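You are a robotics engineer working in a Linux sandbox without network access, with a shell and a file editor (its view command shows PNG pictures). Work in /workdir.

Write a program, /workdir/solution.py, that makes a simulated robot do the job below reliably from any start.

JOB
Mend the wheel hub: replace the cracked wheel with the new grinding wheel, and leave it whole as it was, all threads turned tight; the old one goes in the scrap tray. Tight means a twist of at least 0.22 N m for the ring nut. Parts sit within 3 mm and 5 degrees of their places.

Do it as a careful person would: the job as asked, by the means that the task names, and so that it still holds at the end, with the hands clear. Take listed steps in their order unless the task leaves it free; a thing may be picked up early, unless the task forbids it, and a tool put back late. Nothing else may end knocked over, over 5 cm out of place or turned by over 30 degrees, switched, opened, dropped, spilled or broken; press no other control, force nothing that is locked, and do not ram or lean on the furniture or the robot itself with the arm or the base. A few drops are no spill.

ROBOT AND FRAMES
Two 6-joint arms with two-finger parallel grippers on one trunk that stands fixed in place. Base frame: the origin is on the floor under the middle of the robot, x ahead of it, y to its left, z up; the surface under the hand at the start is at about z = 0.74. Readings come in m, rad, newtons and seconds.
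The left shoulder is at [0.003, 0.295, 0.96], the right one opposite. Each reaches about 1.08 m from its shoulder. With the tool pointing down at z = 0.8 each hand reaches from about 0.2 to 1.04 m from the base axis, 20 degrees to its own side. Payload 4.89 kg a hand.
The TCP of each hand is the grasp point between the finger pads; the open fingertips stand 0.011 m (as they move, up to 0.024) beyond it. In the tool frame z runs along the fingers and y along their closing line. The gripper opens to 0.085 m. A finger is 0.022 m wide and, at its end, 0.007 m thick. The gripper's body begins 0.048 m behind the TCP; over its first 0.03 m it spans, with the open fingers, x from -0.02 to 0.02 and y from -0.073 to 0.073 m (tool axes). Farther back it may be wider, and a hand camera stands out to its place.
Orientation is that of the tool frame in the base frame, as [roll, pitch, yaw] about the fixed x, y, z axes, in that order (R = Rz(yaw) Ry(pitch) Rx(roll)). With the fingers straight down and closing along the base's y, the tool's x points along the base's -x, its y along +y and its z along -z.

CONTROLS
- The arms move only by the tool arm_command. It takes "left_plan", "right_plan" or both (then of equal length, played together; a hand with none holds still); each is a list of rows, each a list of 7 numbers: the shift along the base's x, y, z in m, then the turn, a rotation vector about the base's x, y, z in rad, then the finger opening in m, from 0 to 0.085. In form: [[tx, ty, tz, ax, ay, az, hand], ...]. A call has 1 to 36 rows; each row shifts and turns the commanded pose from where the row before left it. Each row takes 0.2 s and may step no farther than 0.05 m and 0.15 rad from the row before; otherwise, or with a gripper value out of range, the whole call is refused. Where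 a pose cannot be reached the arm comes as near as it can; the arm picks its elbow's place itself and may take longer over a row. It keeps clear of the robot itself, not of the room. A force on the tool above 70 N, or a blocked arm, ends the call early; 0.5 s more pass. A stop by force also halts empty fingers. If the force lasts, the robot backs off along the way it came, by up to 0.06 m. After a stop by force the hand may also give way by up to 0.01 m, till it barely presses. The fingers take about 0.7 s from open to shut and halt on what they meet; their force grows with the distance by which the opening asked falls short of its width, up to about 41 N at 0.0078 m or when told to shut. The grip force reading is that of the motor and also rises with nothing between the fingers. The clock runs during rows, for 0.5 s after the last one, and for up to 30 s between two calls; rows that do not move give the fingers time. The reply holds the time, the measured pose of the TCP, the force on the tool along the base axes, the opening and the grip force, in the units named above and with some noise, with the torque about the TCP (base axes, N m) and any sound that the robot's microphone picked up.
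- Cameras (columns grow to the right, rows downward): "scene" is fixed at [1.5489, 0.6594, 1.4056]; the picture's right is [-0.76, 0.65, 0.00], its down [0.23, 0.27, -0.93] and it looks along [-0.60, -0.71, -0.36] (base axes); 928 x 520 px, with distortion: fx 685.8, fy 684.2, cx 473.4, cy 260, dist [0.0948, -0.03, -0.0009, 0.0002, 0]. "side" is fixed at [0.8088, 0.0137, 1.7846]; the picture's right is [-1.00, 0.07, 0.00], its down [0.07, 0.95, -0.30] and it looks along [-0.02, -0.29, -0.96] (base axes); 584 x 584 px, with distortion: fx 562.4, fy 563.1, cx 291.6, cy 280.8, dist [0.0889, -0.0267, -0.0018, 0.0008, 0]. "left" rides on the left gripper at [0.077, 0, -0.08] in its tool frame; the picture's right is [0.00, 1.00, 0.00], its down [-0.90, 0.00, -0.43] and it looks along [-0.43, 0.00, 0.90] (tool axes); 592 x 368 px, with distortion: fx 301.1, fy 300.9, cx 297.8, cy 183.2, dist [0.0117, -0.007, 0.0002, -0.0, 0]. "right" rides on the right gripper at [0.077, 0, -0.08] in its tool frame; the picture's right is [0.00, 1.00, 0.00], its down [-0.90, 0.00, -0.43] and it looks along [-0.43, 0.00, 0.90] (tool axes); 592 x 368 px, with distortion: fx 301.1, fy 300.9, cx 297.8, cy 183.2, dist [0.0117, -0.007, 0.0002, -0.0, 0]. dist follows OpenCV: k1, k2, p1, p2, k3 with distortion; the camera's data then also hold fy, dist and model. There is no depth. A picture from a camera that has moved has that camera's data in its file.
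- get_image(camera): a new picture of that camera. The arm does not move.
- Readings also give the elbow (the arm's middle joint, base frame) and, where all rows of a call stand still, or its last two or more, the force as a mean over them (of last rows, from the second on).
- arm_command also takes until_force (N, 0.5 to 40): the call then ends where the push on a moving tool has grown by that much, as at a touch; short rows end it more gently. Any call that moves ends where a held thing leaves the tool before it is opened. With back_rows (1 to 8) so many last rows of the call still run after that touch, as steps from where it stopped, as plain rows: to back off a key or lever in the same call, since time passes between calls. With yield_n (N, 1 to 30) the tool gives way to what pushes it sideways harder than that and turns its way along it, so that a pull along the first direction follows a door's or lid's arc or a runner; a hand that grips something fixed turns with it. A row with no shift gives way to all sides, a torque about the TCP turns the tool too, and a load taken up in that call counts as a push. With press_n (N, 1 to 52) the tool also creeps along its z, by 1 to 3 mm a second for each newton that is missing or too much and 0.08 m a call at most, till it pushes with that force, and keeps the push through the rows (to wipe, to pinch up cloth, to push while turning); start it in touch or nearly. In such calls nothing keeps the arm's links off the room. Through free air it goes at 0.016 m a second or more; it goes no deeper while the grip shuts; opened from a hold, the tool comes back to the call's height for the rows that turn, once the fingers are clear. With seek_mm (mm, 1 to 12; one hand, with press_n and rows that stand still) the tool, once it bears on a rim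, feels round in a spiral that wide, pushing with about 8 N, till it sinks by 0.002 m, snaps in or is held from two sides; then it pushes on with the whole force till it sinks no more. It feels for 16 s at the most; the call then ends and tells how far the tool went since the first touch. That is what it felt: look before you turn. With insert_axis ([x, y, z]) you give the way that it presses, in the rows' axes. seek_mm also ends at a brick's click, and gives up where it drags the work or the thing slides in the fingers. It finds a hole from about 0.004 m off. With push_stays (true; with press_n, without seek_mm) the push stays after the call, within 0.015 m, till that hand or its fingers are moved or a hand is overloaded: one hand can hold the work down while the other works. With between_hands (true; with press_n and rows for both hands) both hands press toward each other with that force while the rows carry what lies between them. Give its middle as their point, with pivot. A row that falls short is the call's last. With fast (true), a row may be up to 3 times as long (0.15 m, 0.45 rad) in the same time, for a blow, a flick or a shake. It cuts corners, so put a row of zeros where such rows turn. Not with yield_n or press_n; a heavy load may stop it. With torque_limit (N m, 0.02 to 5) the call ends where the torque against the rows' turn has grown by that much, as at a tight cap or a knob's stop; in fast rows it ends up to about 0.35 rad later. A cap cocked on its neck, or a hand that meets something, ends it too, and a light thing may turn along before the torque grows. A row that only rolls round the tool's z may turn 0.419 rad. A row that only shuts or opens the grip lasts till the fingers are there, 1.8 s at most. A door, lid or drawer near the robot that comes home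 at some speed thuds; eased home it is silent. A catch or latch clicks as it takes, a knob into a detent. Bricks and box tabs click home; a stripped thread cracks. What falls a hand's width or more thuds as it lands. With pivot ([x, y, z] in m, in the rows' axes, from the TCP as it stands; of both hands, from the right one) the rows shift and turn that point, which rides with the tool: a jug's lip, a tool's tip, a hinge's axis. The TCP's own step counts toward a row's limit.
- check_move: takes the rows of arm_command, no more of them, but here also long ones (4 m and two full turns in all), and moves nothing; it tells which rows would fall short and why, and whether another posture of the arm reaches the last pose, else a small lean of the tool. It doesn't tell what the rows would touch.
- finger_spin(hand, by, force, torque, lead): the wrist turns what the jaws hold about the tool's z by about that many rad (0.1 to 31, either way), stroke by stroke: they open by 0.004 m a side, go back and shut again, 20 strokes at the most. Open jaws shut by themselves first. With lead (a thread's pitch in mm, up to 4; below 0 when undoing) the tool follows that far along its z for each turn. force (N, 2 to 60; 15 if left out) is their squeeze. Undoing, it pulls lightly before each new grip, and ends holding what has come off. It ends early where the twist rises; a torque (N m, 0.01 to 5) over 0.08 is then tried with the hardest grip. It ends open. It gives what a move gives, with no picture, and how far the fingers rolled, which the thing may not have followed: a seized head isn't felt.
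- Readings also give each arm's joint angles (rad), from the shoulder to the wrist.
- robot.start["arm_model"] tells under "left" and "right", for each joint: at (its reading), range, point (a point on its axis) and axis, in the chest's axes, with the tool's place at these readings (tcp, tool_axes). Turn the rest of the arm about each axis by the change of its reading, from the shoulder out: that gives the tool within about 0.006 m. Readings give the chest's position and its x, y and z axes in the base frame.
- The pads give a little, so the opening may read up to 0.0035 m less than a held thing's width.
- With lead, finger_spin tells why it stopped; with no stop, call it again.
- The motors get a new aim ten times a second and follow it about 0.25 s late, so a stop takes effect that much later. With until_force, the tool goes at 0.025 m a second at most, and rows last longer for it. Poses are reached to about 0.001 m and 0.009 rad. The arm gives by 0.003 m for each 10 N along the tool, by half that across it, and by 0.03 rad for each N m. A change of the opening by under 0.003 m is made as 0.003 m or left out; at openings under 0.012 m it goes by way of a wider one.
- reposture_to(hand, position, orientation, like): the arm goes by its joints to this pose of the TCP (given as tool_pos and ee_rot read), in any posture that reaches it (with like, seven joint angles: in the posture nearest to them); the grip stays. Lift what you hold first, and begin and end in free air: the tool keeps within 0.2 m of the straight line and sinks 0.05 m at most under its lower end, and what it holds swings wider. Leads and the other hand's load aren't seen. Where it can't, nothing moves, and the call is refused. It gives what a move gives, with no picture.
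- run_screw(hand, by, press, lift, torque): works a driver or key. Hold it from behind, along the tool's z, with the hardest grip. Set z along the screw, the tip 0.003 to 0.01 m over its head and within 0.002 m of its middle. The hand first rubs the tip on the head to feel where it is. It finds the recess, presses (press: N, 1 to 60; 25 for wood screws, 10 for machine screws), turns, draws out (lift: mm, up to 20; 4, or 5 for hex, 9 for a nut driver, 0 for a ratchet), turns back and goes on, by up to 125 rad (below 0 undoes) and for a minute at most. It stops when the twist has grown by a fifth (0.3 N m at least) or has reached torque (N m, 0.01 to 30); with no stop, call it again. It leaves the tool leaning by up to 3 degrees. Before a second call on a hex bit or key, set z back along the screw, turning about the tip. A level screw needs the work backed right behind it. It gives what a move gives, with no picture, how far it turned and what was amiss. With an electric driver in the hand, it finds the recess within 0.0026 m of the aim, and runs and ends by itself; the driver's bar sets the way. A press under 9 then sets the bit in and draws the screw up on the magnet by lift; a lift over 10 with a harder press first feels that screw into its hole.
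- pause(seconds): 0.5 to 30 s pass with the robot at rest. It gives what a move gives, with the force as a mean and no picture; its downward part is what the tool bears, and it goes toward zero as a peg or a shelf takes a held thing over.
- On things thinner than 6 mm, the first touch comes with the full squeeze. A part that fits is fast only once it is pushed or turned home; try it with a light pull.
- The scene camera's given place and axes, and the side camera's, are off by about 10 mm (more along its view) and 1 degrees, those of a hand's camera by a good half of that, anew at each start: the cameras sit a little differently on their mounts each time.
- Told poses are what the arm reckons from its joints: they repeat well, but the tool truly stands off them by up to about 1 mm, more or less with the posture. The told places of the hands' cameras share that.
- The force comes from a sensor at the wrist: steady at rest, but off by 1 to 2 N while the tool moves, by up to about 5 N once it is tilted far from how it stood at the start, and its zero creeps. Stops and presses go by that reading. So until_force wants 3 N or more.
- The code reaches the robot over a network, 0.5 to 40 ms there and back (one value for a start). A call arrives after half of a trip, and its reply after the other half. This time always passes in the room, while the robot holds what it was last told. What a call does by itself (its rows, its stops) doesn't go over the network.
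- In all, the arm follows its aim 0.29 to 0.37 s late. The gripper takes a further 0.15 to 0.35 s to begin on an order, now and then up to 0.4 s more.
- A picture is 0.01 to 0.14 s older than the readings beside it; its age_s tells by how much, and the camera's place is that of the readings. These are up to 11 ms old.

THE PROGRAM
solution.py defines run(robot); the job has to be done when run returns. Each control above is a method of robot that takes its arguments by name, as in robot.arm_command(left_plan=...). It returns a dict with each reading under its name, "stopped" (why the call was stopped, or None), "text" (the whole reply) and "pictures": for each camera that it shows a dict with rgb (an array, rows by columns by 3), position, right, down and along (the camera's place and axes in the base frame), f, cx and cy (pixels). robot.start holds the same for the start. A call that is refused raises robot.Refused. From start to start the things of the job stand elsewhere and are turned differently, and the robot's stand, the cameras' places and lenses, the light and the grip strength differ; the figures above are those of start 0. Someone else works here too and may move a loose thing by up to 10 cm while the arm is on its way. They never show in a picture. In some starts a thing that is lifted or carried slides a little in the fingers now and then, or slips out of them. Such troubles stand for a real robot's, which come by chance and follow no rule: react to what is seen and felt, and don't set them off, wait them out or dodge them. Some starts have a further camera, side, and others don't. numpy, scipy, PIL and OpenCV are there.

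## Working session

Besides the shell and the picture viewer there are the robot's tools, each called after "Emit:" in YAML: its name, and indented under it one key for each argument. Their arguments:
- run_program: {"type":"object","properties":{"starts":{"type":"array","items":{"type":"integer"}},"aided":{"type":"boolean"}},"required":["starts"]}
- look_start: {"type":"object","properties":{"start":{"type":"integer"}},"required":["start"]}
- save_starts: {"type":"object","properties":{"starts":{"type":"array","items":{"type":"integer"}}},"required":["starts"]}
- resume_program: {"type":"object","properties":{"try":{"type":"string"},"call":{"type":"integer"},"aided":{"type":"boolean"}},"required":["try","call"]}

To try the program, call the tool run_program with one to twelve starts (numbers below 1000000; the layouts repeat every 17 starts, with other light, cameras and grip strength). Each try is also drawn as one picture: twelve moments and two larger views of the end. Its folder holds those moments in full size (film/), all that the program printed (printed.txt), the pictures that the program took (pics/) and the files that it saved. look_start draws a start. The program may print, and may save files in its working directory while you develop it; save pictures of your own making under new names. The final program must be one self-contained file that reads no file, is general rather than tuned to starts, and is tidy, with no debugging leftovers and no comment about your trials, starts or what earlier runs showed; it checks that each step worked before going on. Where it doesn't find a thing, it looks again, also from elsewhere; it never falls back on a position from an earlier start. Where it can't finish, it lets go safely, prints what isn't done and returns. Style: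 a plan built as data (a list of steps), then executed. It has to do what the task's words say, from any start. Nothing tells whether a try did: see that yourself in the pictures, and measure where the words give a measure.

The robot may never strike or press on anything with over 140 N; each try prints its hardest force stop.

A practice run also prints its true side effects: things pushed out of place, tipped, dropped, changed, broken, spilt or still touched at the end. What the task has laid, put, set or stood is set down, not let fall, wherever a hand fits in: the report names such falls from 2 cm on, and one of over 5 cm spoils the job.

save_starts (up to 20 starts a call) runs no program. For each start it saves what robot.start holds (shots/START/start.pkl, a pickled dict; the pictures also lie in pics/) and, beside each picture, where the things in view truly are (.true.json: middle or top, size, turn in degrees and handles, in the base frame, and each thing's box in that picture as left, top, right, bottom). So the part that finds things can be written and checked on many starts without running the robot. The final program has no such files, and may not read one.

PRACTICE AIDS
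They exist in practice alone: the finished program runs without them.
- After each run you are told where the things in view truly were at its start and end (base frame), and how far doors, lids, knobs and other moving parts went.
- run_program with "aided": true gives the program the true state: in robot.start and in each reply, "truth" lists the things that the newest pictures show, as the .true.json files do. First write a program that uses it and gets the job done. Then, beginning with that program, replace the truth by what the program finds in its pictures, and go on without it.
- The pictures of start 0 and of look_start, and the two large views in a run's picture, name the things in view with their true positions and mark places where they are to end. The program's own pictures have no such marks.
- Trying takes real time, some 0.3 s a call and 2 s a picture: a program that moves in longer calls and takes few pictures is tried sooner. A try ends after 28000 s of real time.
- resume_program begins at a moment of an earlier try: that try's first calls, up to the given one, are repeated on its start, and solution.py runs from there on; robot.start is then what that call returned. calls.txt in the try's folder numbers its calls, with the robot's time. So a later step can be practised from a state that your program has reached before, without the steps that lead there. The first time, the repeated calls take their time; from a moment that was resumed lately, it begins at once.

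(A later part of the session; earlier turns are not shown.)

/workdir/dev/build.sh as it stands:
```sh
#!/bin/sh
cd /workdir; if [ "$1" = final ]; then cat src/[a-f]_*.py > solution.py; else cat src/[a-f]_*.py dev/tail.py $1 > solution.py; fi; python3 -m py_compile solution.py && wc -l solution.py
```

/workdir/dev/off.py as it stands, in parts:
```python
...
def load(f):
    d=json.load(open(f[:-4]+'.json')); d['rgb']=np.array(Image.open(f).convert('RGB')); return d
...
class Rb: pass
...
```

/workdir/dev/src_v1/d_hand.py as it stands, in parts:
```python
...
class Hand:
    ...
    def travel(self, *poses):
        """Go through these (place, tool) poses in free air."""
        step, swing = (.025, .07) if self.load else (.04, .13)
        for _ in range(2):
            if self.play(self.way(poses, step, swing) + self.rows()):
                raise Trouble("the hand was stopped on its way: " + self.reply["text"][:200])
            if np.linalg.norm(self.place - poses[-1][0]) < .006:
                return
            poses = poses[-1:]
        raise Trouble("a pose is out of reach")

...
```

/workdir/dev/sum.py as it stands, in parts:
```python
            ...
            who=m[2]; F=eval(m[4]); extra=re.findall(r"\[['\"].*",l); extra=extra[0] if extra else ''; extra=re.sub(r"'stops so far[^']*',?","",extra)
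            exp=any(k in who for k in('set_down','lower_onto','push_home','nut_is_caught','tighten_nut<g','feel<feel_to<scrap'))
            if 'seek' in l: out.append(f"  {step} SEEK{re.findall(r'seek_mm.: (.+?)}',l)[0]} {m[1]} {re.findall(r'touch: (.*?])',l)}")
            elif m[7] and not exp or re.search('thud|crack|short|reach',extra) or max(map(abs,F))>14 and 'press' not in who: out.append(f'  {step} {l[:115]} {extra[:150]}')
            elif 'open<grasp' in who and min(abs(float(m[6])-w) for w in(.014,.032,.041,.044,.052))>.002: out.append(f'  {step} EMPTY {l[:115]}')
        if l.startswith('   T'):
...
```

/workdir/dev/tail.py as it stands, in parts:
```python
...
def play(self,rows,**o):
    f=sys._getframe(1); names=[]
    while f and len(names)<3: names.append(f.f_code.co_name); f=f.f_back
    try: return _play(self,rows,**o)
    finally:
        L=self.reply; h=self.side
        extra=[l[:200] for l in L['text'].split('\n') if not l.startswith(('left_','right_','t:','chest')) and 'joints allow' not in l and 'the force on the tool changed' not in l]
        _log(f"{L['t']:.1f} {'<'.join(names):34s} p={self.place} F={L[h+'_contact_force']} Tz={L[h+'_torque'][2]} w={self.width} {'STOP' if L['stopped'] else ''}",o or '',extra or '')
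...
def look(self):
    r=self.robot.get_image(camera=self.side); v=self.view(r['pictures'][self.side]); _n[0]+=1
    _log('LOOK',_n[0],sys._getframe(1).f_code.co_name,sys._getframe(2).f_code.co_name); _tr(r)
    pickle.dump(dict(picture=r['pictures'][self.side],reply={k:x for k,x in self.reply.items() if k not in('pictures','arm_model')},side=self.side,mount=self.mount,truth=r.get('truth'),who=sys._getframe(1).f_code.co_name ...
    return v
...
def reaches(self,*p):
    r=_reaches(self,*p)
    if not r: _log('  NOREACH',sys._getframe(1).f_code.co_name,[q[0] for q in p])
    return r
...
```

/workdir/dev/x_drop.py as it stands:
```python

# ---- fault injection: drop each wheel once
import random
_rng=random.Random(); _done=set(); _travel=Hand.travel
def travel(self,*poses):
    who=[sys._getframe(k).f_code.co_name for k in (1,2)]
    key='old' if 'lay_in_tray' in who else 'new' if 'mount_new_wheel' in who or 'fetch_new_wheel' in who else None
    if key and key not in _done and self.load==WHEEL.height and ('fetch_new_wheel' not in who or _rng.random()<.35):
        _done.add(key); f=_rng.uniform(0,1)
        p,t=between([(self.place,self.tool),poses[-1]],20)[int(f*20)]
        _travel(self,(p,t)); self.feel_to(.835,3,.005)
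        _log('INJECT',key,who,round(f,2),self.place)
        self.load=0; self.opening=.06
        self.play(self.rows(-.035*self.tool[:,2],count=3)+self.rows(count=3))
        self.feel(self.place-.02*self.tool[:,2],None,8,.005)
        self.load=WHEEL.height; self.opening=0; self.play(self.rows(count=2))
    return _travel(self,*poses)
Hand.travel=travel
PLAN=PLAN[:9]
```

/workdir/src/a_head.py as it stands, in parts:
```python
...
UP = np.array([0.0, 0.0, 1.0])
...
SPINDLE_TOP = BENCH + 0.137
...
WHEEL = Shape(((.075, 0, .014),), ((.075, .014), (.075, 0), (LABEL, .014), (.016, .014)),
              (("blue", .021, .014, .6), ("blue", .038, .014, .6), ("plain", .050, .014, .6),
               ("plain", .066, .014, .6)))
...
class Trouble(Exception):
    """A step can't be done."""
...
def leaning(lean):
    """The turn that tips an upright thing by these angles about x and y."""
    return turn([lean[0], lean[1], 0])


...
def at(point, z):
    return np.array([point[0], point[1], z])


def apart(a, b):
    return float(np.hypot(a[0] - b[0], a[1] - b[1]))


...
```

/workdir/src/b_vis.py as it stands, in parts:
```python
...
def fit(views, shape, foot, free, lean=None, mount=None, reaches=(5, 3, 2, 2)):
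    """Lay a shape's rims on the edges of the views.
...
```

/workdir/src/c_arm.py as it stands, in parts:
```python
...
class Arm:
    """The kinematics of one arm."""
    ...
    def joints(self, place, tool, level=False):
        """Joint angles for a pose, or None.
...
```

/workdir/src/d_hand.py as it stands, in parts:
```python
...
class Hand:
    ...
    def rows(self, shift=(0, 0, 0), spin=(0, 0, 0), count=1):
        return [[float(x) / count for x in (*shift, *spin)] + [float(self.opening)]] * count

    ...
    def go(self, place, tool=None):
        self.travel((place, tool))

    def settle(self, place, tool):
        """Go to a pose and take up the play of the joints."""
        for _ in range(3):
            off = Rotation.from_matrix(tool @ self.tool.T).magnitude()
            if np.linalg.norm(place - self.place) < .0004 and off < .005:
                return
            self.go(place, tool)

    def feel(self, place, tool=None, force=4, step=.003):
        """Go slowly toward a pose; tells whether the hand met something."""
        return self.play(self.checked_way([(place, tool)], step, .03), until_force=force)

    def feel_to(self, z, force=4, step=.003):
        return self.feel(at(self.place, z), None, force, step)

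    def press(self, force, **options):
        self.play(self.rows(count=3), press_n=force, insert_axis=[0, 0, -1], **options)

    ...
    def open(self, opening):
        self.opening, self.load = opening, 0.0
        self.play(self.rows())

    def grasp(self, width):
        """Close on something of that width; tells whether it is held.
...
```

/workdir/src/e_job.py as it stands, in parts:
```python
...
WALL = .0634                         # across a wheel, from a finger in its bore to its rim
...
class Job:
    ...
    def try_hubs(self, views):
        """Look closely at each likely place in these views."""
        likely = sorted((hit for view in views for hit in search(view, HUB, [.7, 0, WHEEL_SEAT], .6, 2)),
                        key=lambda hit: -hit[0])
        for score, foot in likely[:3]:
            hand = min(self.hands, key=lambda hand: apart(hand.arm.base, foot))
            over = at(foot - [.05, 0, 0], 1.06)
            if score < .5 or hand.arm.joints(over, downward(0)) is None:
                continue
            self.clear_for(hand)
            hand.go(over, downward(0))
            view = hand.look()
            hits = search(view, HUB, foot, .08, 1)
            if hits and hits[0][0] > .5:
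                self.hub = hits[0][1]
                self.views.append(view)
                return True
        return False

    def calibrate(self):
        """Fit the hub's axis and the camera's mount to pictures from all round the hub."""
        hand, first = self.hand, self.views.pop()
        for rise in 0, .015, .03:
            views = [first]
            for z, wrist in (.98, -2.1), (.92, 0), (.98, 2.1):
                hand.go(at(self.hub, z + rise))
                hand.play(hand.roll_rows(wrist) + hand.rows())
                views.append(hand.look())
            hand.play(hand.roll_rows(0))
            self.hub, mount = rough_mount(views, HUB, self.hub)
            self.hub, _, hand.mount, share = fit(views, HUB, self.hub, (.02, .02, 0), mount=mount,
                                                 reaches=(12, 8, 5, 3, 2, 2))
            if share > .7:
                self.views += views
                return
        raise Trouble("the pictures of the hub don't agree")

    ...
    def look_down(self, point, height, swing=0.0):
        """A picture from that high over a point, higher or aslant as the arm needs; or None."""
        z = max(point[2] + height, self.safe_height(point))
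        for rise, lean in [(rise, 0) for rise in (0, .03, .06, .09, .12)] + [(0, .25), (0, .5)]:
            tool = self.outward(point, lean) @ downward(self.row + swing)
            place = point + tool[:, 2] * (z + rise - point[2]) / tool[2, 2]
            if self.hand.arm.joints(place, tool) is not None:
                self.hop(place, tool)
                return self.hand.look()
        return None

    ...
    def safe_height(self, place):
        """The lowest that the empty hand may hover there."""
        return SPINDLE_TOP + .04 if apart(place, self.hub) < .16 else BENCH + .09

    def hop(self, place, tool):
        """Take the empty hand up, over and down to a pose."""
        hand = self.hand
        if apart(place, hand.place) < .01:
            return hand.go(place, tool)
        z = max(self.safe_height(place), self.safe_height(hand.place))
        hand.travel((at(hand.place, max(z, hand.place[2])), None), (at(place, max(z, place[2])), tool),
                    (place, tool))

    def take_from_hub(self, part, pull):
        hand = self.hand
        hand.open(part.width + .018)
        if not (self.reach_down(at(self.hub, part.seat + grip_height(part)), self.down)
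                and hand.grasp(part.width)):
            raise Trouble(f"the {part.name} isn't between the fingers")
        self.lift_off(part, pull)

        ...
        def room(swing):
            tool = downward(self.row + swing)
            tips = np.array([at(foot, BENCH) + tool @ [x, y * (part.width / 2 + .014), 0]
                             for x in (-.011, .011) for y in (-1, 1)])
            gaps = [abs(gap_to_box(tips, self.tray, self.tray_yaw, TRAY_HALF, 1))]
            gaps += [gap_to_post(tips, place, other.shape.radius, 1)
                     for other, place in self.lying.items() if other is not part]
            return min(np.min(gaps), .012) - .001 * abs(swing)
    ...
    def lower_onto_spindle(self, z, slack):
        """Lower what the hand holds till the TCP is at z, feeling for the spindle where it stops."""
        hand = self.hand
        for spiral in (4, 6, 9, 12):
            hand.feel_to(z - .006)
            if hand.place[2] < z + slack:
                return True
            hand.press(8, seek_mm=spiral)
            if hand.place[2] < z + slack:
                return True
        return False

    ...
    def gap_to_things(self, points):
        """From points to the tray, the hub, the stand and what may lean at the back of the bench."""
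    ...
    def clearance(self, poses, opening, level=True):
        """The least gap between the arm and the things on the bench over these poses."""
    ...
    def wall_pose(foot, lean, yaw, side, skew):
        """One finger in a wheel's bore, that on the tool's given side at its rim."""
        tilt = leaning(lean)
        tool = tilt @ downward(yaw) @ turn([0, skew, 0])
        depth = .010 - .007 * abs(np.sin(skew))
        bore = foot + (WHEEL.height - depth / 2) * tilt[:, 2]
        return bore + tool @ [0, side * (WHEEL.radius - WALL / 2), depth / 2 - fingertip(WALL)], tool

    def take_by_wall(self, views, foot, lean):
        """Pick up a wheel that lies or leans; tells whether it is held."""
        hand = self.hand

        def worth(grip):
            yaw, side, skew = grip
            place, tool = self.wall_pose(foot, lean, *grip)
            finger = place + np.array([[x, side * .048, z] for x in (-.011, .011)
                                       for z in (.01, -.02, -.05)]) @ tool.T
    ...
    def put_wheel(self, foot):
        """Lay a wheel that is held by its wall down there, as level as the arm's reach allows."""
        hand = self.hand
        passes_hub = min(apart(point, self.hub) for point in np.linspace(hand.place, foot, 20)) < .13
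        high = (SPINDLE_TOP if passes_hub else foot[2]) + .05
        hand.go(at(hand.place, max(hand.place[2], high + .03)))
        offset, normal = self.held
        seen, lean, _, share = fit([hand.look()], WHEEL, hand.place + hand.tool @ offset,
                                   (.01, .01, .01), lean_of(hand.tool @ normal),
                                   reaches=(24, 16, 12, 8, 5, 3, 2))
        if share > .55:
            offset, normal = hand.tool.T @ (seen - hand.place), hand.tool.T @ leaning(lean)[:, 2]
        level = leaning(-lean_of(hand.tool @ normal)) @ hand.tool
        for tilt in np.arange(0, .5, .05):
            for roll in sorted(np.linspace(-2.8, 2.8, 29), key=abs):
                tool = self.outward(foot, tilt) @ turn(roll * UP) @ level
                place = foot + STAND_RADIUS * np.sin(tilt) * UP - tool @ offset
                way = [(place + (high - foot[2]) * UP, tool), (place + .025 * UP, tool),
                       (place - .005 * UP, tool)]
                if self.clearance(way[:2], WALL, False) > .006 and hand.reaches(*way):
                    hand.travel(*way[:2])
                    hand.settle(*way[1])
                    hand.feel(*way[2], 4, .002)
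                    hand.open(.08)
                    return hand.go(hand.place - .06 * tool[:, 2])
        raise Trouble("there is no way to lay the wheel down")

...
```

```bash
cd /workdir; python3 - <<'E'
import sys; sys.path.insert(0,'dev'); from ed import *
sub(J,'if share > .7:\n                self.views += views','if share > .8:\n                self.views += views')
sub(J,'if hits and hits[0][0] > .5:\n                self.hub','if hits and hits[0][0] > .35:\n                self.hub')
sub(J,'if score < .5 or hand.arm.joints(over','if score < .35 or hand.arm.joints(over')
cut(J,'    def hop(','    def take_from_hub','''    def hop_way(self, place, tool):
        """The poses that take the empty hand up, over and down to a pose."""
        here = self.hand.place
        if apart(place, here) < .01:
            return [(place, tool)]
        z = max(self.safe_height(place), self.safe_height(here))
        return [(at(here, max(z, here[2])), None), (at(place, max(z, place[2])), tool), (place, tool)]

    def hop(self, place, tool):
        self.hand.travel(*self.hop_way(place, tool))

''')
sub(J,'''            if self.hand.arm.joints(place, tool) is not None:
                self.hop(place, tool)
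                return self.hand.look()''','''            if (self.hand.arm.joints(place, tool) is not None
                    and self.hand.reaches(*self.hop_way(place, tool))):
                self.hop(place, tool)
                return self.hand.look()''')
sub(J,'''            hand.feel_to(z - .006)
            if hand.place[2] < z + slack:
                return True
            hand.press(8, seek_mm=spiral)
''','''            for _ in range(2):
                hand.feel_to(z - .006)
                if hand.place[2] < z + slack:
                    return True
            hand.press(8, seek_mm=spiral)
''')
cut(J,'    def take_by_wall(','        offset, normal = self.held','''    def wall_grip(self, foot, lean):
        """The yaw, side and skew that take a wheel by its wall with the most room."""
        def worth(yaw, side, skew):
            place, tool = self.wall_pose(foot, lean, yaw, side, skew)
            finger = place + np.array([[x, side * .048, z] for x in (-.011, .011)
                                       for z in (.01, -.02, -.05)]) @ tool.T
            way = [(place + shift, tool) for shift in (-.07 * tool[:, 2], 0, .015 * UP)]
            gap = min(self.clearance(way, .08, False), self.gap_to_things(finger).min())
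            return gap - .01 * abs(skew) - .001 * abs(yaw - self.row)

        grips = [(self.row + swing, side, skew) for swing in np.linspace(-2.4, 2.4, 17)
                 for side in (-1, 1) for skew in np.linspace(-.6, .6, 9)]
        for value, grip in sorted(((worth(*grip), grip) for grip in grips), reverse=True)[:30]:
            place, tool = self.wall_pose(foot, lean, *grip)
            way = self.hop_way(place - .07 * tool[:, 2], tool) + [(place, tool)]
            if value > -.04 and self.hand.reaches(*way):
                return grip
        raise Trouble("the hand can't get at the wheel")

    def take_by_wall(self, views, foot, lean):
        """Pick up a wheel that lies or leans; tells whether it is held."""
        hand = self.hand
        hand.go(at(foot + (hand.arm.base - foot) * .2, 1.0), self.down)
        grip = self.wall_grip(foot, lean)
        place, tool = self.wall_pose(foot, lean, *grip)
        back = -.07 * tool[:, 2]
        self.hop(place + back, tool)
        foot, lean, _, share = fit(views + [hand.look()], WHEEL, foot, (.005, .005, .005), lean)
        if share < .55:
            return False
        place, tool = self.wall_pose(foot, lean, *grip)
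        hand.settle(place + .4 * back, tool)
        if hand.feel(place, tool, 6, .004) or not hand.grasp(WALL):
            hand.open(.08)
            hand.go(place + back, tool)
            return False
        self.held = tool.T @ (foot - hand.place), tool.T @ leaning(lean)[:, 2]
        from_hub = at(foot - self.hub, 0) * max(.125 / apart(foot, self.hub) - 1, 0)
        for shift in .012 * UP, back + from_hub:
            hand.feel(place + shift, None, 20, .005)
        return True

    def put_wheel(self, foot):
        """Lay a wheel that is held by its wall down there, as level as the arm's reach allows."""
        hand = self.hand
        line = np.linspace(hand.place + hand.tool @ self.held[0], foot, 20)
        high = (SPINDLE_TOP if any(apart(point, self.hub) < .11 for point in line) else foot[2]) + .05
        hand.go(at(hand.place, max(hand.place[2], high + .03)))
''')
s=open('dev/x_drop.py').read()
s=s.replace("        self.feel(self.place-.02*self.tool[:,2],None,8,.005)\n","        self.play(self.rows(-.02*self.tool[:,2],count=4),until_force=8)\n")
s=s.replace("_travel(self,(p,t)); self.feel_to(.835,3,.005)","_travel(self,(p,t)); self.play(self.way([(at(self.place,_rng.choice([.835,self.place[2]-.005])),None)],.005,.1),until_force=3)")
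open('dev/x_drop.py','w').write(s)
s=open('dev/sum.py').read()
s=s.replace("'feel<feel_to<scrap'","'feel<feel_to<lay_in','feel<put_wheel','feel_to<travel',' travel<travel<go x'").replace("(.014,.032,.041,.044,.052)","(.014,.032,.041,.044,.052,.0634)")
open('dev/sum.py','w').write(s)
E
dev/build.sh dev/x_drop.py
```

```text
1732 solution.py
```

Emit:
run_program:
  starts: [0,1,2,3,7,10,14,27]
  aided: true

```text
start 0: the program ran to its end; ended at 490 s after 344 calls; force stops 0; side effects: hub wheel is still touched; picture: runs/028_start0/film.png
truly, at the start (base frame, m): grinding wheel middle [1.09, -0.28, 0.807], turned -180.0 degrees; outer flange middle [0.85, -0.29, 0.834], turned -180.0 degrees; thrust washer middle [0.85, -0.29, 0.847], turned -180.0 degrees; ring nut middle [0.85, -0.29, 0.857], turned 180.0 degrees; nose cap middle [0.85, -0.29, 0.873], turned -180.0 degrees; cracked wheel middle [0.85, -0.29, 0.817], turned 180.0 degrees; hub tray top [0.6, -0.29, 0.744], turned -180.0 degrees; scrap tray middle [0.6, -0.29, 0.752], turned -180.0 degrees
truly, at the end (base frame, m): grinding wheel middle [0.85, -0.29, 0.817], turned 170.0 degrees; outer flange middle [0.354, -0.233, 0.75], turned -180.0 degrees; thrust washer middle [0.43, -0.374, 0.743], turned -179.0 degrees; ring nut middle [0.432, -0.281, 0.747], turned 107.0 degrees; nose cap middle [0.435, -0.193, 0.748], turned 179.0 degrees; cracked wheel middle [0.578, -0.292, 0.751], turned 123.0 degrees; hub tray top [0.573, -0.291, 0.744], turned 177.0 degrees; leaflet middle [0.784, -0.525, 0.873], turned -177.0 degrees; scrap tray middle [0.573, -0.291, 0.752], turned 177.0 degrees
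Looking for the wheel that has left the fingers.
Looking for the wheel that has left the fingers.
The new wheel is on, the hub is whole and tight, and the old wheel is in the tray.

start 1: the program ran to its end; ended at 422 s after 300 calls; force stops 0; side effects: none; picture: runs/028_start1/film.png
truly, at the start (base frame, m): grinding wheel middle [1.09, -0.23, 0.807], turned -180.0 degrees; outer flange middle [0.85, -0.24, 0.834], turned -180.0 degrees; thrust washer middle [0.85, -0.24, 0.847], turned -180.0 degrees; ring nut middle [0.85, -0.24, 0.857], turned 180.0 degrees; nose cap middle [0.85, -0.24, 0.873], turned -180.0 degrees; cracked wheel middle [0.85, -0.24, 0.817], turned 180.0 degrees; hub tray top [0.6, -0.24, 0.744], turned -180.0 degrees; scrap tray middle [0.6, -0.24, 0.752], turned -180.0 degrees; leaflet middle [0.95, -0.49, 0.873], turned -172.0 degrees
truly, at the end (base frame, m): grinding wheel middle [0.916, -0.206, 0.795], turned -172.0 degrees; outer flange middle [0.354, -0.184, 0.75], turned 180.0 degrees; thrust washer middle [0.435, -0.319, 0.743], turned -180.0 degrees; ring nut middle [0.431, -0.231, 0.747], turned 103.0 degrees; nose cap middle [0.434, -0.143, 0.748], turned 180.0 degrees; cracked wheel middle [0.595, -0.241, 0.751], turned -174.0 degrees; hub tray top [0.597, -0.24, 0.744], turned 180.0 degrees; scrap tray middle [0.597, -0.24, 0.752], turned 180.0 degrees; leaflet middle [0.95, -0.49, 0.873], turned -172.0 degrees
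Looking for the wheel that has left the fingers.
Looking for the wheel that has left the fingers.
Couldn't put the new wheel on: the hand can't get at the wheel.
Not done: put the new wheel on.

start 2: the program ran to its end; ended at 279 s after 192 calls; force stops 5, the hardest at 646 N; side effects: hub tray was pushed out of place; picture: runs/028_start2/film.png
truly, at the start (base frame, m): grinding wheel middle [1.04, -0.23, 0.807], turned -180.0 degrees; outer flange middle [0.8, -0.24, 0.834], turned -180.0 degrees; thrust washer middle [0.8, -0.24, 0.847], turned -180.0 degrees; ring nut middle [0.8, -0.24, 0.857], turned 180.0 degrees; nose cap middle [0.8, -0.24, 0.873], turned -180.0 degrees; cracked wheel middle [0.8, -0.24, 0.817], turned 180.0 degrees; hub tray top [0.55, -0.24, 0.744], turned -180.0 degrees
truly, at the end (base frame, m): grinding wheel middle [1.04, -0.23, 0.807], turned -180.0 degrees; outer flange middle [0.304, -0.181, 0.75], turned 180.0 degrees; thrust washer middle [0.384, -0.319, 0.743], turned 180.0 degrees; ring nut middle [0.384, -0.23, 0.747], turned 104.0 degrees; nose cap middle [0.385, -0.142, 0.748], turned 180.0 degrees; cracked wheel middle [0.716, -0.19, 0.756], turned 91.0 degrees; hub tray top [0.536, -0.151, 0.744], turned 166.0 degrees; leaflet middle [0.869, -0.487, 0.873], turned -179.0 degrees; scrap tray middle [0.536, -0.151, 0.752], turned 166.0 degrees
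Couldn't lay the cracked wheel in the scrap tray: the hand was stopped on its way.
Not done: lay the cracked wheel in the scrap tray; put the new wheel on.

start 3: the program ran to its end; ended at 566 s after 414 calls; force stops 0; side effects: hub wheel is still touched; picture: runs/028_start3/film.png
truly, at the start (base frame, m): grinding wheel middle [0.969, 0.431, 0.807], turned -135.0 degrees; outer flange middle [0.806, 0.255, 0.834], turned -135.0 degrees; thrust washer middle [0.806, 0.255, 0.847], turned -135.0 degrees; ring nut middle [0.806, 0.255, 0.857], turned -135.0 degrees; nose cap middle [0.806, 0.255, 0.873], turned -135.0 degrees; cracked wheel middle [0.806, 0.255, 0.817], turned -135.0 degrees; hub tray top [0.629, 0.078, 0.744], turned -135.0 degrees; scrap tray middle [0.629, 0.078, 0.752], turned -135.0 degrees
truly, at the end (base frame, m): grinding wheel middle [0.806, 0.254, 0.817], turned -117.0 degrees; outer flange middle [0.412, -0.057, 0.75], turned -135.0 degrees; thrust washer middle [0.572, -0.103, 0.743], turned -135.0 degrees; ring nut middle [0.499, -0.047, 0.747], turned -179.0 degrees; nose cap middle [0.44, 0.028, 0.748], turned -135.0 degrees; cracked wheel middle [0.628, 0.076, 0.751], turned -105.0 degrees; hub tray top [0.629, 0.077, 0.744], turned -135.0 degrees; leaflet middle [0.938, 0.017, 0.873], turned -138.0 degrees; scrap tray middle [0.629, 0.077, 0.752], turned -135.0 degrees
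The flange slipped out of the fingers; looking for it.
Looking for the wheel that has left the fingers.
Looking for the wheel that has left the fingers.
The new wheel is on, the hub is whole and tight, and the old wheel is in the tray.

start 7: the program ran to its end; ended at 533 s after 385 calls; force stops 0; side effects: hub wheel is still touched; picture: runs/028_start7/film.png
truly, at the start (base frame, m): grinding wheel middle [1.09, -0.28, 0.807], turned -180.0 degrees; outer flange middle [0.85, -0.29, 0.834], turned -180.0 degrees; thrust washer middle [0.85, -0.29, 0.847], turned -180.0 degrees; ring nut middle [0.85, -0.29, 0.857], turned -180.0 degrees; nose cap middle [0.85, -0.29, 0.873], turned -180.0 degrees; cracked wheel middle [0.85, -0.29, 0.817], turned -180.0 degrees; hub tray top [0.6, -0.29, 0.744], turned -180.0 degrees; leaflet middle [0.825, -0.533, 0.873], turned -176.0 degrees; scrap tray middle [0.6, -0.29, 0.752], turned -180.0 degrees
truly, at the end (base frame, m): grinding wheel middle [0.851, -0.29, 0.817], turned -148.0 degrees; outer flange middle [0.351, -0.238, 0.75], turned 180.0 degrees; thrust washer middle [0.436, -0.395, 0.743], turned 175.0 degrees; ring nut middle [0.424, -0.29, 0.747], turned 107.0 degrees; nose cap middle [0.428, -0.192, 0.748], turned -180.0 degrees; cracked wheel middle [0.599, -0.291, 0.751], turned -174.0 degrees; hub tray top [0.6, -0.29, 0.744], turned -180.0 degrees; leaflet middle [0.825, -0.533, 0.873], turned -176.0 degrees; scrap tray middle [0.6, -0.29, 0.752], turned -180.0 degrees
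Looking for the wheel that has left the fingers.
Looking for the wheel that has left the fingers.
The new wheel is on, the hub is whole and tight, and the old wheel is in the tray.

start 10: the program ran to its end; ended at 520 s after 355 calls; force stops 0; side effects: hub wheel is still touched; picture: runs/028_start10/film.png
truly, at the start (base frame, m): grinding wheel middle [1.09, -0.18, 0.807], turned -180.0 degrees; outer flange middle [0.85, -0.19, 0.834], turned -180.0 degrees; thrust washer middle [0.85, -0.19, 0.847], turned -180.0 degrees; ring nut middle [0.85, -0.19, 0.857], turned 180.0 degrees; nose cap middle [0.85, -0.19, 0.873], turned -180.0 degrees; cracked wheel middle [0.85, -0.19, 0.817], turned 180.0 degrees; hub tray top [0.6, -0.19, 0.744], turned -180.0 degrees; scrap tray middle [0.6, -0.19, 0.752], turned -180.0 degrees
truly, at the end (base frame, m): grinding wheel middle [0.85, -0.19, 0.817], turned 163.0 degrees; outer flange middle [0.346, -0.182, 0.75], turned 180.0 degrees; thrust washer middle [0.354, -0.095, 0.743], turned 180.0 degrees; ring nut middle [0.424, -0.23, 0.747], turned 99.0 degrees; nose cap middle [0.43, -0.142, 0.748], turned 180.0 degrees; cracked wheel middle [0.597, -0.189, 0.751], turned -175.0 degrees; hub tray top [0.598, -0.19, 0.744], turned 180.0 degrees; leaflet middle [0.828, -0.448, 0.873], turned 178.0 degrees; scrap tray middle [0.598, -0.19, 0.752], turned 180.0 degrees
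Looking for the wheel that has left the fingers.
Looking for the wheel that has left the fingers.
The new wheel is on, the hub is whole and tight, and the old wheel is in the tray.

start 14: the program ran to its end; ended at 528 s after 377 calls; force stops 0; side effects: hub wheel is still touched; picture: runs/028_start14/film.png
truly, at the start (base frame, m): grinding wheel middle [0.933, 0.467, 0.807], turned -135.0 degrees; outer flange middle [0.771, 0.29, 0.834], turned -135.0 degrees; thrust washer middle [0.771, 0.29, 0.847], turned -135.0 degrees; ring nut middle [0.771, 0.29, 0.857], turned -135.0 degrees; nose cap middle [0.771, 0.29, 0.873], turned -135.0 degrees; cracked wheel middle [0.771, 0.29, 0.817], turned -135.0 degrees; hub tray top [0.594, 0.113, 0.744], turned -135.0 degrees; scrap tray middle [0.594, 0.113, 0.752], turned -135.0 degrees; leaflet middle [0.864, 0.011, 0.873], turned -133.0 degrees
truly, at the end (base frame, m): grinding wheel middle [0.771, 0.29, 0.817], turned -179.0 degrees; outer flange middle [0.375, -0.027, 0.75], turned -135.0 degrees; thrust washer middle [0.531, -0.072, 0.743], turned -136.0 degrees; ring nut middle [0.464, -0.012, 0.747], turned -178.0 degrees; nose cap middle [0.407, 0.057, 0.748], turned -135.0 degrees; cracked wheel middle [0.572, 0.094, 0.751], turned 131.0 degrees; hub tray top [0.573, 0.096, 0.744], turned -135.0 degrees; leaflet middle [0.864, 0.011, 0.873], turned -133.0 degrees; scrap tray middle [0.573, 0.096, 0.752], turned -135.0 degrees
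Looking for the wheel that has left the fingers.
Looking for the wheel that has left the fingers.
The new wheel is on, the hub is whole and tight, and the old wheel is in the tray.

start 27: the program ran to its end; ended at 331 s after 216 calls; force stops 0; side effects: none; picture: runs/028_start27/film.png
truly, at the start (base frame, m): grinding wheel middle [1.09, -0.18, 0.807], turned -180.0 degrees; outer flange middle [0.85, -0.19, 0.834], turned -180.0 degrees; thrust washer middle [0.85, -0.19, 0.847], turned -180.0 degrees; ring nut middle [0.85, -0.19, 0.857], turned -180.0 degrees; nose cap middle [0.85, -0.19, 0.873], turned -180.0 degrees; cracked wheel middle [0.85, -0.19, 0.817], turned -180.0 degrees; hub tray top [0.6, -0.19, 0.744], turned -180.0 degrees; leaflet middle [0.829, -0.448, 0.873], turned 178.0 degrees; scrap tray middle [0.6, -0.19, 0.752], turned -180.0 degrees
truly, at the end (base frame, m): grinding wheel middle [1.09, -0.18, 0.807], turned -180.0 degrees; outer flange middle [0.355, -0.134, 0.75], turned 180.0 degrees; thrust washer middle [0.436, -0.27, 0.743], turned 179.0 degrees; ring nut middle [0.433, -0.182, 0.747], turned 100.0 degrees; nose cap middle [0.436, -0.093, 0.748], turned 167.0 degrees; cracked wheel middle [0.615, -0.172, 0.751], turned 179.0 degrees; hub tray top [0.6, -0.19, 0.744], turned -180.0 degrees; leaflet middle [0.829, -0.448, 0.873], turned 178.0 degrees; scrap tray middle [0.6, -0.19, 0.752], turned -180.0 degrees
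Looking for the wheel that has left the fingers.
Couldn't put the new wheel on: the fingers don't get round the new wheel.
Not done: put the new wheel on.
```

```bash
cd /workdir; python3 dev/sum.py 028 | cut -c1-190
```

```text
## 028_start0
  lay the cracked wheel in  271.0 travel<go<lay_in_tray              p=[ 0.7582 -0.2491  0.8872] F=[-0.7, -2.4, -4.8] Tz=0.28 w=0.0141 STOP {'u 
  INJECT old ['go', 'lay_in_tray'] 0.18 [ 0.7582 -0.2491  0.8872]
  WHEEL AT [ 0.7533 -0.3107  0.7829] tilt 29.3 new [ 1.09  -0.28   0.807]t0 old [ 0.753 -0.31   0.783]t29
  WHEEL AT [ 0.5779 -0.293   0.7509] tilt 0.3 new [ 1.09  -0.28   0.807]t0 old [ 0.578 -0.292  0.751]t0
  INJECT new ['go', 'fetch_new_wheel'] 0.04 [ 1.0257 -0.2504  0.8381]
  WHEEL AT [ 1.0872 -0.2793  0.8067] tilt 0.3 new [ 1.087 -0.279  0.807]t0 old [ 0.578 -0.292  0.751]t0
  WHEEL SLIDE [ 0.0014 -0.0011 -0.    ] true [ 0.852 -0.291  0.916]
  put the new wheel on SEEK4 463.4 ['[-0.002, -0.0013, -0.0002]']
## 028_start1
  INJECT old ['go', 'lay_in_tray'] 0.44 [ 0.6968 -0.2019  0.9091]
  lay the cracked wheel in  286.4 travel<go<lay_in_tray              p=[ 0.6625 -0.1767  0.9159] F=[-1.6, 2.1, 1.0] Tz=-0.01 w=0.0601  {'until_ ["right hand out of reach, approached as far a
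  WHEEL AT [ 0.6797 -0.1975  0.7707] tilt 0.4 new [ 1.09  -0.23   0.807]t0 old [ 0.679 -0.197  0.772]t0
  WHEEL AT [ 0.5962 -0.241   0.75  ] tilt 0.6 new [ 1.09  -0.23   0.807]t0 old [ 0.595 -0.241  0.751]t0
  put the new wheel on 388.1 travel<go<mount_new_wheel          p=[ 0.8708 -0.2031  0.8723] F=[-0.9, 2.6, -1.8] Tz=0.02 w=0.0141 STOP {'un 
  INJECT new ['go', 'mount_new_wheel'] 0.58 [ 0.8708 -0.2031  0.8723]
  WHEEL AT [ 0.9164 -0.2061  0.7946] tilt 42.7 new [ 0.916 -0.206  0.795]t43 old [ 0.595 -0.241  0.751]t0
  <run_path>.Trouble: the hand can't get at the wheel
## 028_start10
  INJECT old ['go', 'lay_in_tray'] 0.53 [ 0.6693 -0.156   0.8341]
  lay the cracked wheel in  291.5 travel<go<lay_in_tray              p=[ 0.6351 -0.1351  0.843 ] F=[2.0, 1.5, 0.3] Tz=-0.23 w=0.0601  {'until_f ["right hand out of reach, approached as far a
  WHEEL AT [ 0.7105 -0.1769  0.7688] tilt 17.6 new [ 1.09  -0.18   0.807]t0 old [ 0.71  -0.177  0.77 ]t18
  WHEEL AT [ 0.5978 -0.1897  0.7503] tilt 0.4 new [ 1.09  -0.18   0.807]t0 old [ 0.597 -0.189  0.751]t0
  INJECT new ['go', 'fetch_new_wheel'] 0.01 [ 1.0226 -0.162   0.8346]
  WHEEL AT [ 1.0882 -0.1789  0.8062] tilt 0.3 new [ 1.087 -0.179  0.807]t0 old [ 0.597 -0.189  0.751]t0
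  put the new wheel on 455.1 feel<feel_to<lift_wheel            p=[ 1.0202 -0.1607  0.8276] F=[7.3, 1.6, -3.3] Tz=-0.08 w=0.0139 STOP {'un 
  WHEEL SLIDE [ 0.0003 -0.0002  0.    ] true [ 0.852 -0.191  0.916]
  put the new wheel on SEEK4 492.1 ['[-0.0013, -0.0011, -0.0007]']
## 028_start14
  lay the cracked wheel in  279.0 travel<go<lay_in_tray              p=[0.6597 0.2385 0.8929] F=[-2.1, -2.3, -5.2] Tz=0.24 w=0.0141 STOP {'unti 
  INJECT old ['go', 'lay_in_tray'] 0.27 [0.6597 0.2385 0.8929]
  WHEEL AT [0.7721 0.1936 0.7833] tilt 30.6 new [0.933 0.467 0.807]t0 old [0.772 0.194 0.783]t31
  WHEEL AT [0.5718 0.0928 0.7501] tilt 0.4 new [0.933 0.467 0.807]t0 old [0.572 0.094 0.751]t0
  INJECT new ['go', 'fetch_new_wheel'] 0.65 [0.8392 0.4243 0.835 ]
  WHEEL AT [0.8731 0.3757 0.7555] tilt 2.8 new [0.872 0.377 0.756]t2 old [0.572 0.094 0.751]t0
  WHEEL AT [0.9314 0.4653 0.8065] tilt 0.2 new [0.931 0.466 0.807]t0 old [0.572 0.094 0.751]t0
  WHEEL SLIDE [-0.0014 -0.0001  0.    ] true [0.772 0.29  0.916]
  put the new wheel on SEEK4 501.6 ['[-0.0022, -0.0003, -0.0308]']
## 028_start2
  INJECT old ['go', 'lay_in_tray'] 0.29 [ 0.6812 -0.2005  0.9096]
  lay the cracked wheel in  269.5 travel<go<lay_in_tray              p=[ 0.7443 -0.2126  0.8079] F=[-163.0, 184.3, 322.9] Tz=-4.78 w=0.0388 STO [ 'stopped in row 6 (right hand): the force on
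  lay the cracked wheel in  270.6 travel<go<lay_in_tray              p=[ 0.7554 -0.2314  0.8042] F=[-104.9, -40.7, 95.7] Tz=-7.26 w=0.0564 STOP []
  lay the cracked wheel in  273.7 travel<go<lay_in_tray              p=[ 0.7757 -0.2539  0.8299] F=[15.6, 18.3, -26.6] Tz=-1.65 w=0.0784 STOP   [ 'stopped (right hand): the force on the tool
  lay the cracked wheel in  275.8 travel<travel<go                   p=[ 0.7654 -0.2469  0.8107] F=[-28.3, 0.8, -4.3] Tz=-0.09 w=0.0232 STOP  [ [ 'stopped (right hand): the force on the tool
  <run_path>.Trouble: the hand was stopped on its way
  lay the cracked wheel in  277.1 feel<feel_to<let_go                p=[ 0.7652 -0.2467  0.8104] F=[-6.2, -3.9, -3.1] Tz=0.55 w=0.0224 STOP {'u []
  lay the cracked wheel in  279.1 open<let_go<run                    p=[ 0.7651 -0.2467  0.8105] F=[-2.2, -0.1, -3.1] Tz=0.38 w=0.0276   ["righ ["right hand out of reach, approached as far a
    NOREACH checked_way [array([ 0.7466, -0.2135,  0.8229])]
    NOREACH checked_way [array([ 0.7651, -0.2467,  1.    ])]
## 028_start27
  INJECT old ['go', 'lay_in_tray'] 0.81 [ 0.598  -0.1572  0.8352]
  WHEEL AT [ 0.6158 -0.1728  0.75  ] tilt 0.4 new [ 1.09  -0.18   0.807]t0 old [ 0.615 -0.172  0.751]t0
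  put the new wheel on 320.9 feel<<genexpr><fetch_new_wheel     p=[ 0.981  -0.1529  0.8283] F=[-0.6, 2.1, -0.5] Tz=-0.21 w=0.0352 STOP {'u 
  <run_path>.Trouble: the fingers don't get round the new wheel
## 028_start3
  take the flange off 228.3 feel<feel_to<lift_off              p=[0.8064 0.2544 0.8949] F=[-0.2, 0.6, -0.2] Tz=-0.02 w=0.016 STOP {'until ['stopped in row 9 (left hand): the held thing left 
  take the flange off refind
  INJECT old ['go', 'lay_in_tray'] 0.58 [0.6451 0.1485 0.9075]
  WHEEL AT [0.6732 0.1399 0.7665] tilt 12.1 new [0.969 0.431 0.807]t0 old [0.673 0.14  0.767]t12
  WHEEL AT [0.6276 0.0762 0.7505] tilt 0.1 new [0.969 0.431 0.807]t0 old [0.628 0.076 0.751]t0
  put the new wheel on 419.5 travel<go<mount_new_wheel          p=[0.7853 0.2994 0.8818] F=[-3.4, -4.1, -1.5] Tz=0.5 w=0.0141 STOP {'until 
  INJECT new ['go', 'mount_new_wheel'] 0.65 [0.7853 0.2994 0.8818]
  WHEEL AT [0.8118 0.3126 0.805 ] tilt 56.8 new [0.811 0.312 0.805]t57 old [0.628 0.076 0.751]t0
  WHEEL AT [0.9672 0.4314 0.8068] tilt 0.2 new [0.967 0.432 0.807]t0 old [0.628 0.076 0.751]t0
  WHEEL SLIDE [ 0.  0. -0.] true [0.808 0.254 0.916]
  put the new wheel on SEEK4 540.0 ['[-0.0016, -0.0002, -0.0302]']
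## 028_start7
  INJECT old ['go', 'lay_in_tray'] 0.37 [ 0.7105 -0.2497  0.9094]
  lay the cracked wheel in  287.4 travel<go<lay_in_tray              p=[ 0.6802 -0.226   0.9147] F=[-2.5, -0.5, 3.8] Tz=0.29 w=0.0599  {'until_ ["right hand out of reach, approached as far a
  WHEEL AT [ 0.697  -0.2434  0.7715] tilt 0.1 new [ 1.09  -0.28   0.807]t0 old [ 0.697 -0.243  0.772]t0
  WHEEL AT [ 0.5995 -0.2919  0.75  ] tilt 0.5 new [ 1.09  -0.28   0.807]t0 old [ 0.599 -0.291  0.751]t0
  INJECT new ['go', 'mount_new_wheel'] 0.1 [ 0.9603 -0.2516  0.8354]
  WHEEL AT [ 0.9736 -0.2613  0.7527] tilt 5.1 new [ 0.973 -0.26   0.754]t5 old [ 0.599 -0.291  0.751]t0
  WHEEL AT [ 1.0906 -0.2819  0.807 ] tilt 0.1 new [ 1.09  -0.281  0.807]t0 old [ 0.599 -0.291  0.751]t0
  WHEEL SLIDE [ 0.0002 -0.0001 -0.    ] true [ 0.852 -0.29   0.916]
```

```bash
cd /workdir; grep -B4 -A2 INJECT runs/028_start2/log.txt | cut -c1-420; awk '$2>262 && $2<271' runs/028_start2/calls.txt; cat > solution.py <<'E'
import numpy as np
from scipy.spatial.transform import Rotation
def run(robot):
    s=robot.start; print({k:v for k,v in s.items() if k in('right_tool_pos','right_ee_rot','right_joint angles','right_width')})
    z=Rotation.from_euler('xyz',s['right_ee_rot']).as_matrix()[:,2]
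    for d in (.01,.02,.025,.03,.035,.045,.06):
        for n in (1,3):
            print(d,n,robot.check_move(right_plan=[[*map(float,-d/n*z),0,0,0,.06]]*n)['text'][:260])
E
```

```text
264.1 travel<travel<go                   p=[ 0.7418 -0.1973  0.9167] F=[-2.6, -0.4, -8.9] Tz=0.39 w=0.014   
  WAY reach the tray -35.0 () 0.012
265.6 travel<travel<go                   p=[ 0.6811 -0.2001  0.9151] F=[-2.3, 0.1, -8.4] Tz=0.3 w=0.014   
266.6 travel<go<lay_in_tray              p=[ 0.6812 -0.2005  0.9096] F=[-2.9, 0.3, -8.1] Tz=0.33 w=0.014  {'until_force': 3} 
INJECT old ['go', 'lay_in_tray'] 0.29 [ 0.6812 -0.2005  0.9096]
269.5 travel<go<lay_in_tray              p=[ 0.7443 -0.2126  0.8079] F=[-163.0, 184.3, 322.9] Tz=-4.78 w=0.0388 STOP  ['stops so far: 1, the hardest at 446 N', 'stopped in row 6 (right hand): the force on the tool passed its limit at 446 N (the readings are from after the stop); the commanded pose is now the measured one']
270.6 travel<go<lay_in_tray              p=[ 0.7554 -0.2314  0.8042] F=[-104.9, -40.7, 95.7] Tz=-7.26 w=0.0564 STOP {'until_force': 8} ['stops so far: 1, the hardest at 446 N']
175 263.1 s arm_command
176 264.1 s arm_command
177 264.1 s check_move
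178 264.1 s check_move
179 265.6 s arm_command
180 266.6 s arm_command
181 269.5 s arm_command
182 270.6 s arm_command
```

Emit:
resume_program:
  try: "028_start2"
  call: 180

```text
start 2: the program ran to its end; ended at 267 s after 14 calls; force stops 0; side effects: hub wheel cracked is still touched; picture: runs/029_start2/film.png
truly, at the start (base frame, m): grinding wheel middle [1.04, -0.23, 0.807], turned -180.0 degrees; outer flange middle [0.8, -0.24, 0.834], turned -180.0 degrees; thrust washer middle [0.8, -0.24, 0.847], turned -180.0 degrees; ring nut middle [0.8, -0.24, 0.857], turned 180.0 degrees; nose cap middle [0.8, -0.24, 0.873], turned -180.0 degrees; cracked wheel middle [0.8, -0.24, 0.817], turned 180.0 degrees; hub tray top [0.55, -0.24, 0.744], turned -180.0 degrees
truly, at the end (base frame, m): grinding wheel middle [1.04, -0.23, 0.807], turned -180.0 degrees; outer flange middle [0.304, -0.181, 0.75], turned 180.0 degrees; thrust washer middle [0.385, -0.319, 0.743], turned 180.0 degrees; ring nut middle [0.384, -0.23, 0.747], turned 104.0 degrees; nose cap middle [0.385, -0.142, 0.748], turned 180.0 degrees; cracked wheel middle [0.739, -0.242, 0.901], turned -179.0 degrees; hub tray top [0.55, -0.24, 0.744], turned -180.0 degrees; scrap tray middle [0.55, -0.24, 0.752], turned -180.0 degrees; leaflet middle [0.869, -0.487, 0.873], turned -179.0 degrees
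{'right_tool_pos': [0.6812, -0.2005, 0.9096], 'right_ee_rot': [1.675, 0.005, 0.958], 'right_width': 0.014, 'right_joint angles': [0.457, 0.675, 0.0, 1.616, 0.504, -2.632, -1.386]}
0.01 1 every row is in reach
0.01 3 every row is in reach
0.02 1 every row is in reach
0.02 3 every row is in reach
0.025 1 every row is in reach
0.025 3 every row is in reach
0.03 1 every row is in reach
0.03 3 every row is in reach
0.035 1 every row is in reach
0.035 3 every row is in reach
0.045 1 every row is in reach
0.045 3 every row is in reach
0.06 1 every row is in reach
0.06 3 every row is in reach
```

```bash
cd /workdir; cat > solution.py <<'E'
import numpy as np
from scipy.spatial.transform import Rotation
def run(robot):
    s=robot.start
    z=Rotation.from_euler('xyz',s['right_ee_rot']).as_matrix()[:,2]
    for k in range(9):
        row=[*map(float,-.007*z),0,0,0,.06]
        c=robot.check_move(right_plan=[row])['text'][:200]
        r=robot.arm_command(right_plan=[row])
        print(k,c,r['t'],r['right_tool_pos'],r['right_joint angles'],r['stopped'],[l[:200] for l in r['text'].split('\n') if 'reach' in l])
        if r['stopped']: break
E
cd dev; python3 - <<'E'
from off import *
r=Rb(); r.start=pickle.load(open('/workdir/shots/2/start.pkl','rb')); a=Arm(r.start,'right'); print(a.range)
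t=Rotation.from_euler('xyz',[1.675,.005,.958]).as_matrix()
for d in (0,.01,.02,.03,.035,.05): print(d,a.joints(np.array([0.6812,-0.2005,0.9096])-d*t[:,2],t,True))
E
```

```text
[[-2.9671  2.9671]
 [-1.6581  1.9548]
 [ 0.      0.    ]
 [ 0.0349  2.8623]
 [-1.1519  4.7648]
 [-2.9671  2.9671]
 [-3.0543  3.0543]]
0 [ 0.457   0.676   0.      1.6168  0.5074 -2.6312 -1.3878]
0.01 [ 0.4733  0.6712  0.      1.6228  0.5022 -2.6471 -1.3805]
0.02 [ 0.4898  0.6669  0.      1.628   0.4961 -2.6632 -1.3726]
0.03 [ 0.5065  0.663   0.      1.6324  0.4891 -2.6795 -1.3642]
0.035 [ 0.515   0.6613  0.      1.6343  0.4852 -2.6877 -1.3597]
0.05 None
```

Emit:
resume_program:
  try: "028_start2"
  call: 180

```text
start 2: the program ran to its end; ended at 275 s after 18 calls; force stops 0; side effects: none; picture: runs/030_start2/film.png
truly, at the start (base frame, m): grinding wheel middle [1.04, -0.23, 0.807], turned -180.0 degrees; outer flange middle [0.8, -0.24, 0.834], turned -180.0 degrees; thrust washer middle [0.8, -0.24, 0.847], turned -180.0 degrees; ring nut middle [0.8, -0.24, 0.857], turned 180.0 degrees; nose cap middle [0.8, -0.24, 0.873], turned -180.0 degrees; cracked wheel middle [0.8, -0.24, 0.817], turned 180.0 degrees; hub tray top [0.55, -0.24, 0.744], turned -180.0 degrees
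truly, at the end (base frame, m): grinding wheel middle [1.04, -0.23, 0.807], turned -180.0 degrees; outer flange middle [0.304, -0.181, 0.75], turned 180.0 degrees; thrust washer middle [0.385, -0.319, 0.743], turned 180.0 degrees; ring nut middle [0.384, -0.23, 0.747], turned 104.0 degrees; nose cap middle [0.385, -0.142, 0.748], turned 180.0 degrees; cracked wheel middle [0.594, -0.268, 0.764], turned 81.0 degrees; scrap tray middle [0.541, -0.241, 0.752], turned 179.0 degrees; leaflet middle [0.869, -0.487, 0.873], turned -179.0 degrees
one ["right hand out of reach, approached as far as the arm can: row 1 (row 1: the arm would meet the robot's body; short by 0.007 m and 0.0 rad)"]
3 right hand would fall short: row 1 (row 1: the arm would meet the robot's body; short by 0.007 m and 0.0 rad; another posture of the arm reaches the last pose) 270.5 [0.6727, -0.194, 0.9108] [0.475, 0.672, 0.0, 1.621, 0.499, -2.648, -1.381] None ["right hand out of reach, approached as far as the arm can: row 1 (row 1: the arm would meet the robot's body; short by 0.007 m and 0.0 rad)"]
4 right hand would fall short: row 1 (row 1: the arm would meet the robot's body; short by 0.007 m and 0.0 rad; another posture of the arm reaches the last pose) 271.3 [0.6727, -0.194, 0.9108] [0.475, 0.672, 0.0, 1.621, 0.499, -2.648, -1.381] None ["right hand out of reach, approached as far as the arm can: row 1 (row 1: the arm would meet the robot's body; short by 0.007 m and 0.0 rad)"]
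5 right hand would fall short: row 1 (row 1: the arm would meet the robot's body; short by 0.007 m and 0.0 rad; another posture of the arm reaches the last pose) 272.2 [0.6727, -0.194, 0.9108] [0.475, 0.672, 0.0, 1.621, 0.499, -2.648, -1.381] None ["right hand out of reach, approached as far as the arm can: row 1 (row 1: the arm would meet the robot's body; short by 0.007 m and 0.0 rad)"]
6 right hand would fall short: row 1 (row 1: the arm would meet the robot's body; short by 0.007 m and 0.0 rad; another posture of the arm reaches the last pose) 273.0 [0.6727, -0.194, 0.9108] [0.475, 0.672, 0.0, 1.621, 0.499, -2.648, -1.381] None ["right hand out of reach, approached as far as the arm can: row 1 (row 1: the arm would meet the robot's body; short by 0.007 m and 0.0 rad)"]
7 right hand would fall short: row 1 (row 1: the arm would meet the robot's body; short by 0.007 m and 0.0 rad; another posture of the arm reaches the last pose) 273.8 [0.6727, -0.194, 0.9108] [0.475, 0.672, 0.0, 1.621, 0.499, -2.648, -1.381] None ["right hand out of reach, approached as far as the arm can: row 1 (row 1: the arm would meet the robot's body; short by 0.007 m and 0.0 rad)"]
8 right hand would fall short: row 1 (row 1: the arm would meet the robot's body; short by 0.007 m and 0.0 rad; another posture of the arm reaches the last pose) 274.6 [0.6727, -0.194, 0.9108] [0.475, 0.672, 0.0, 1.621, 0.499, -2.648, -1.381] None ["right hand out of reach, approached as far as the arm can: row 1 (row 1: the arm would meet the robot's body; short by 0.007 m and 0.0 rad)"]
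```

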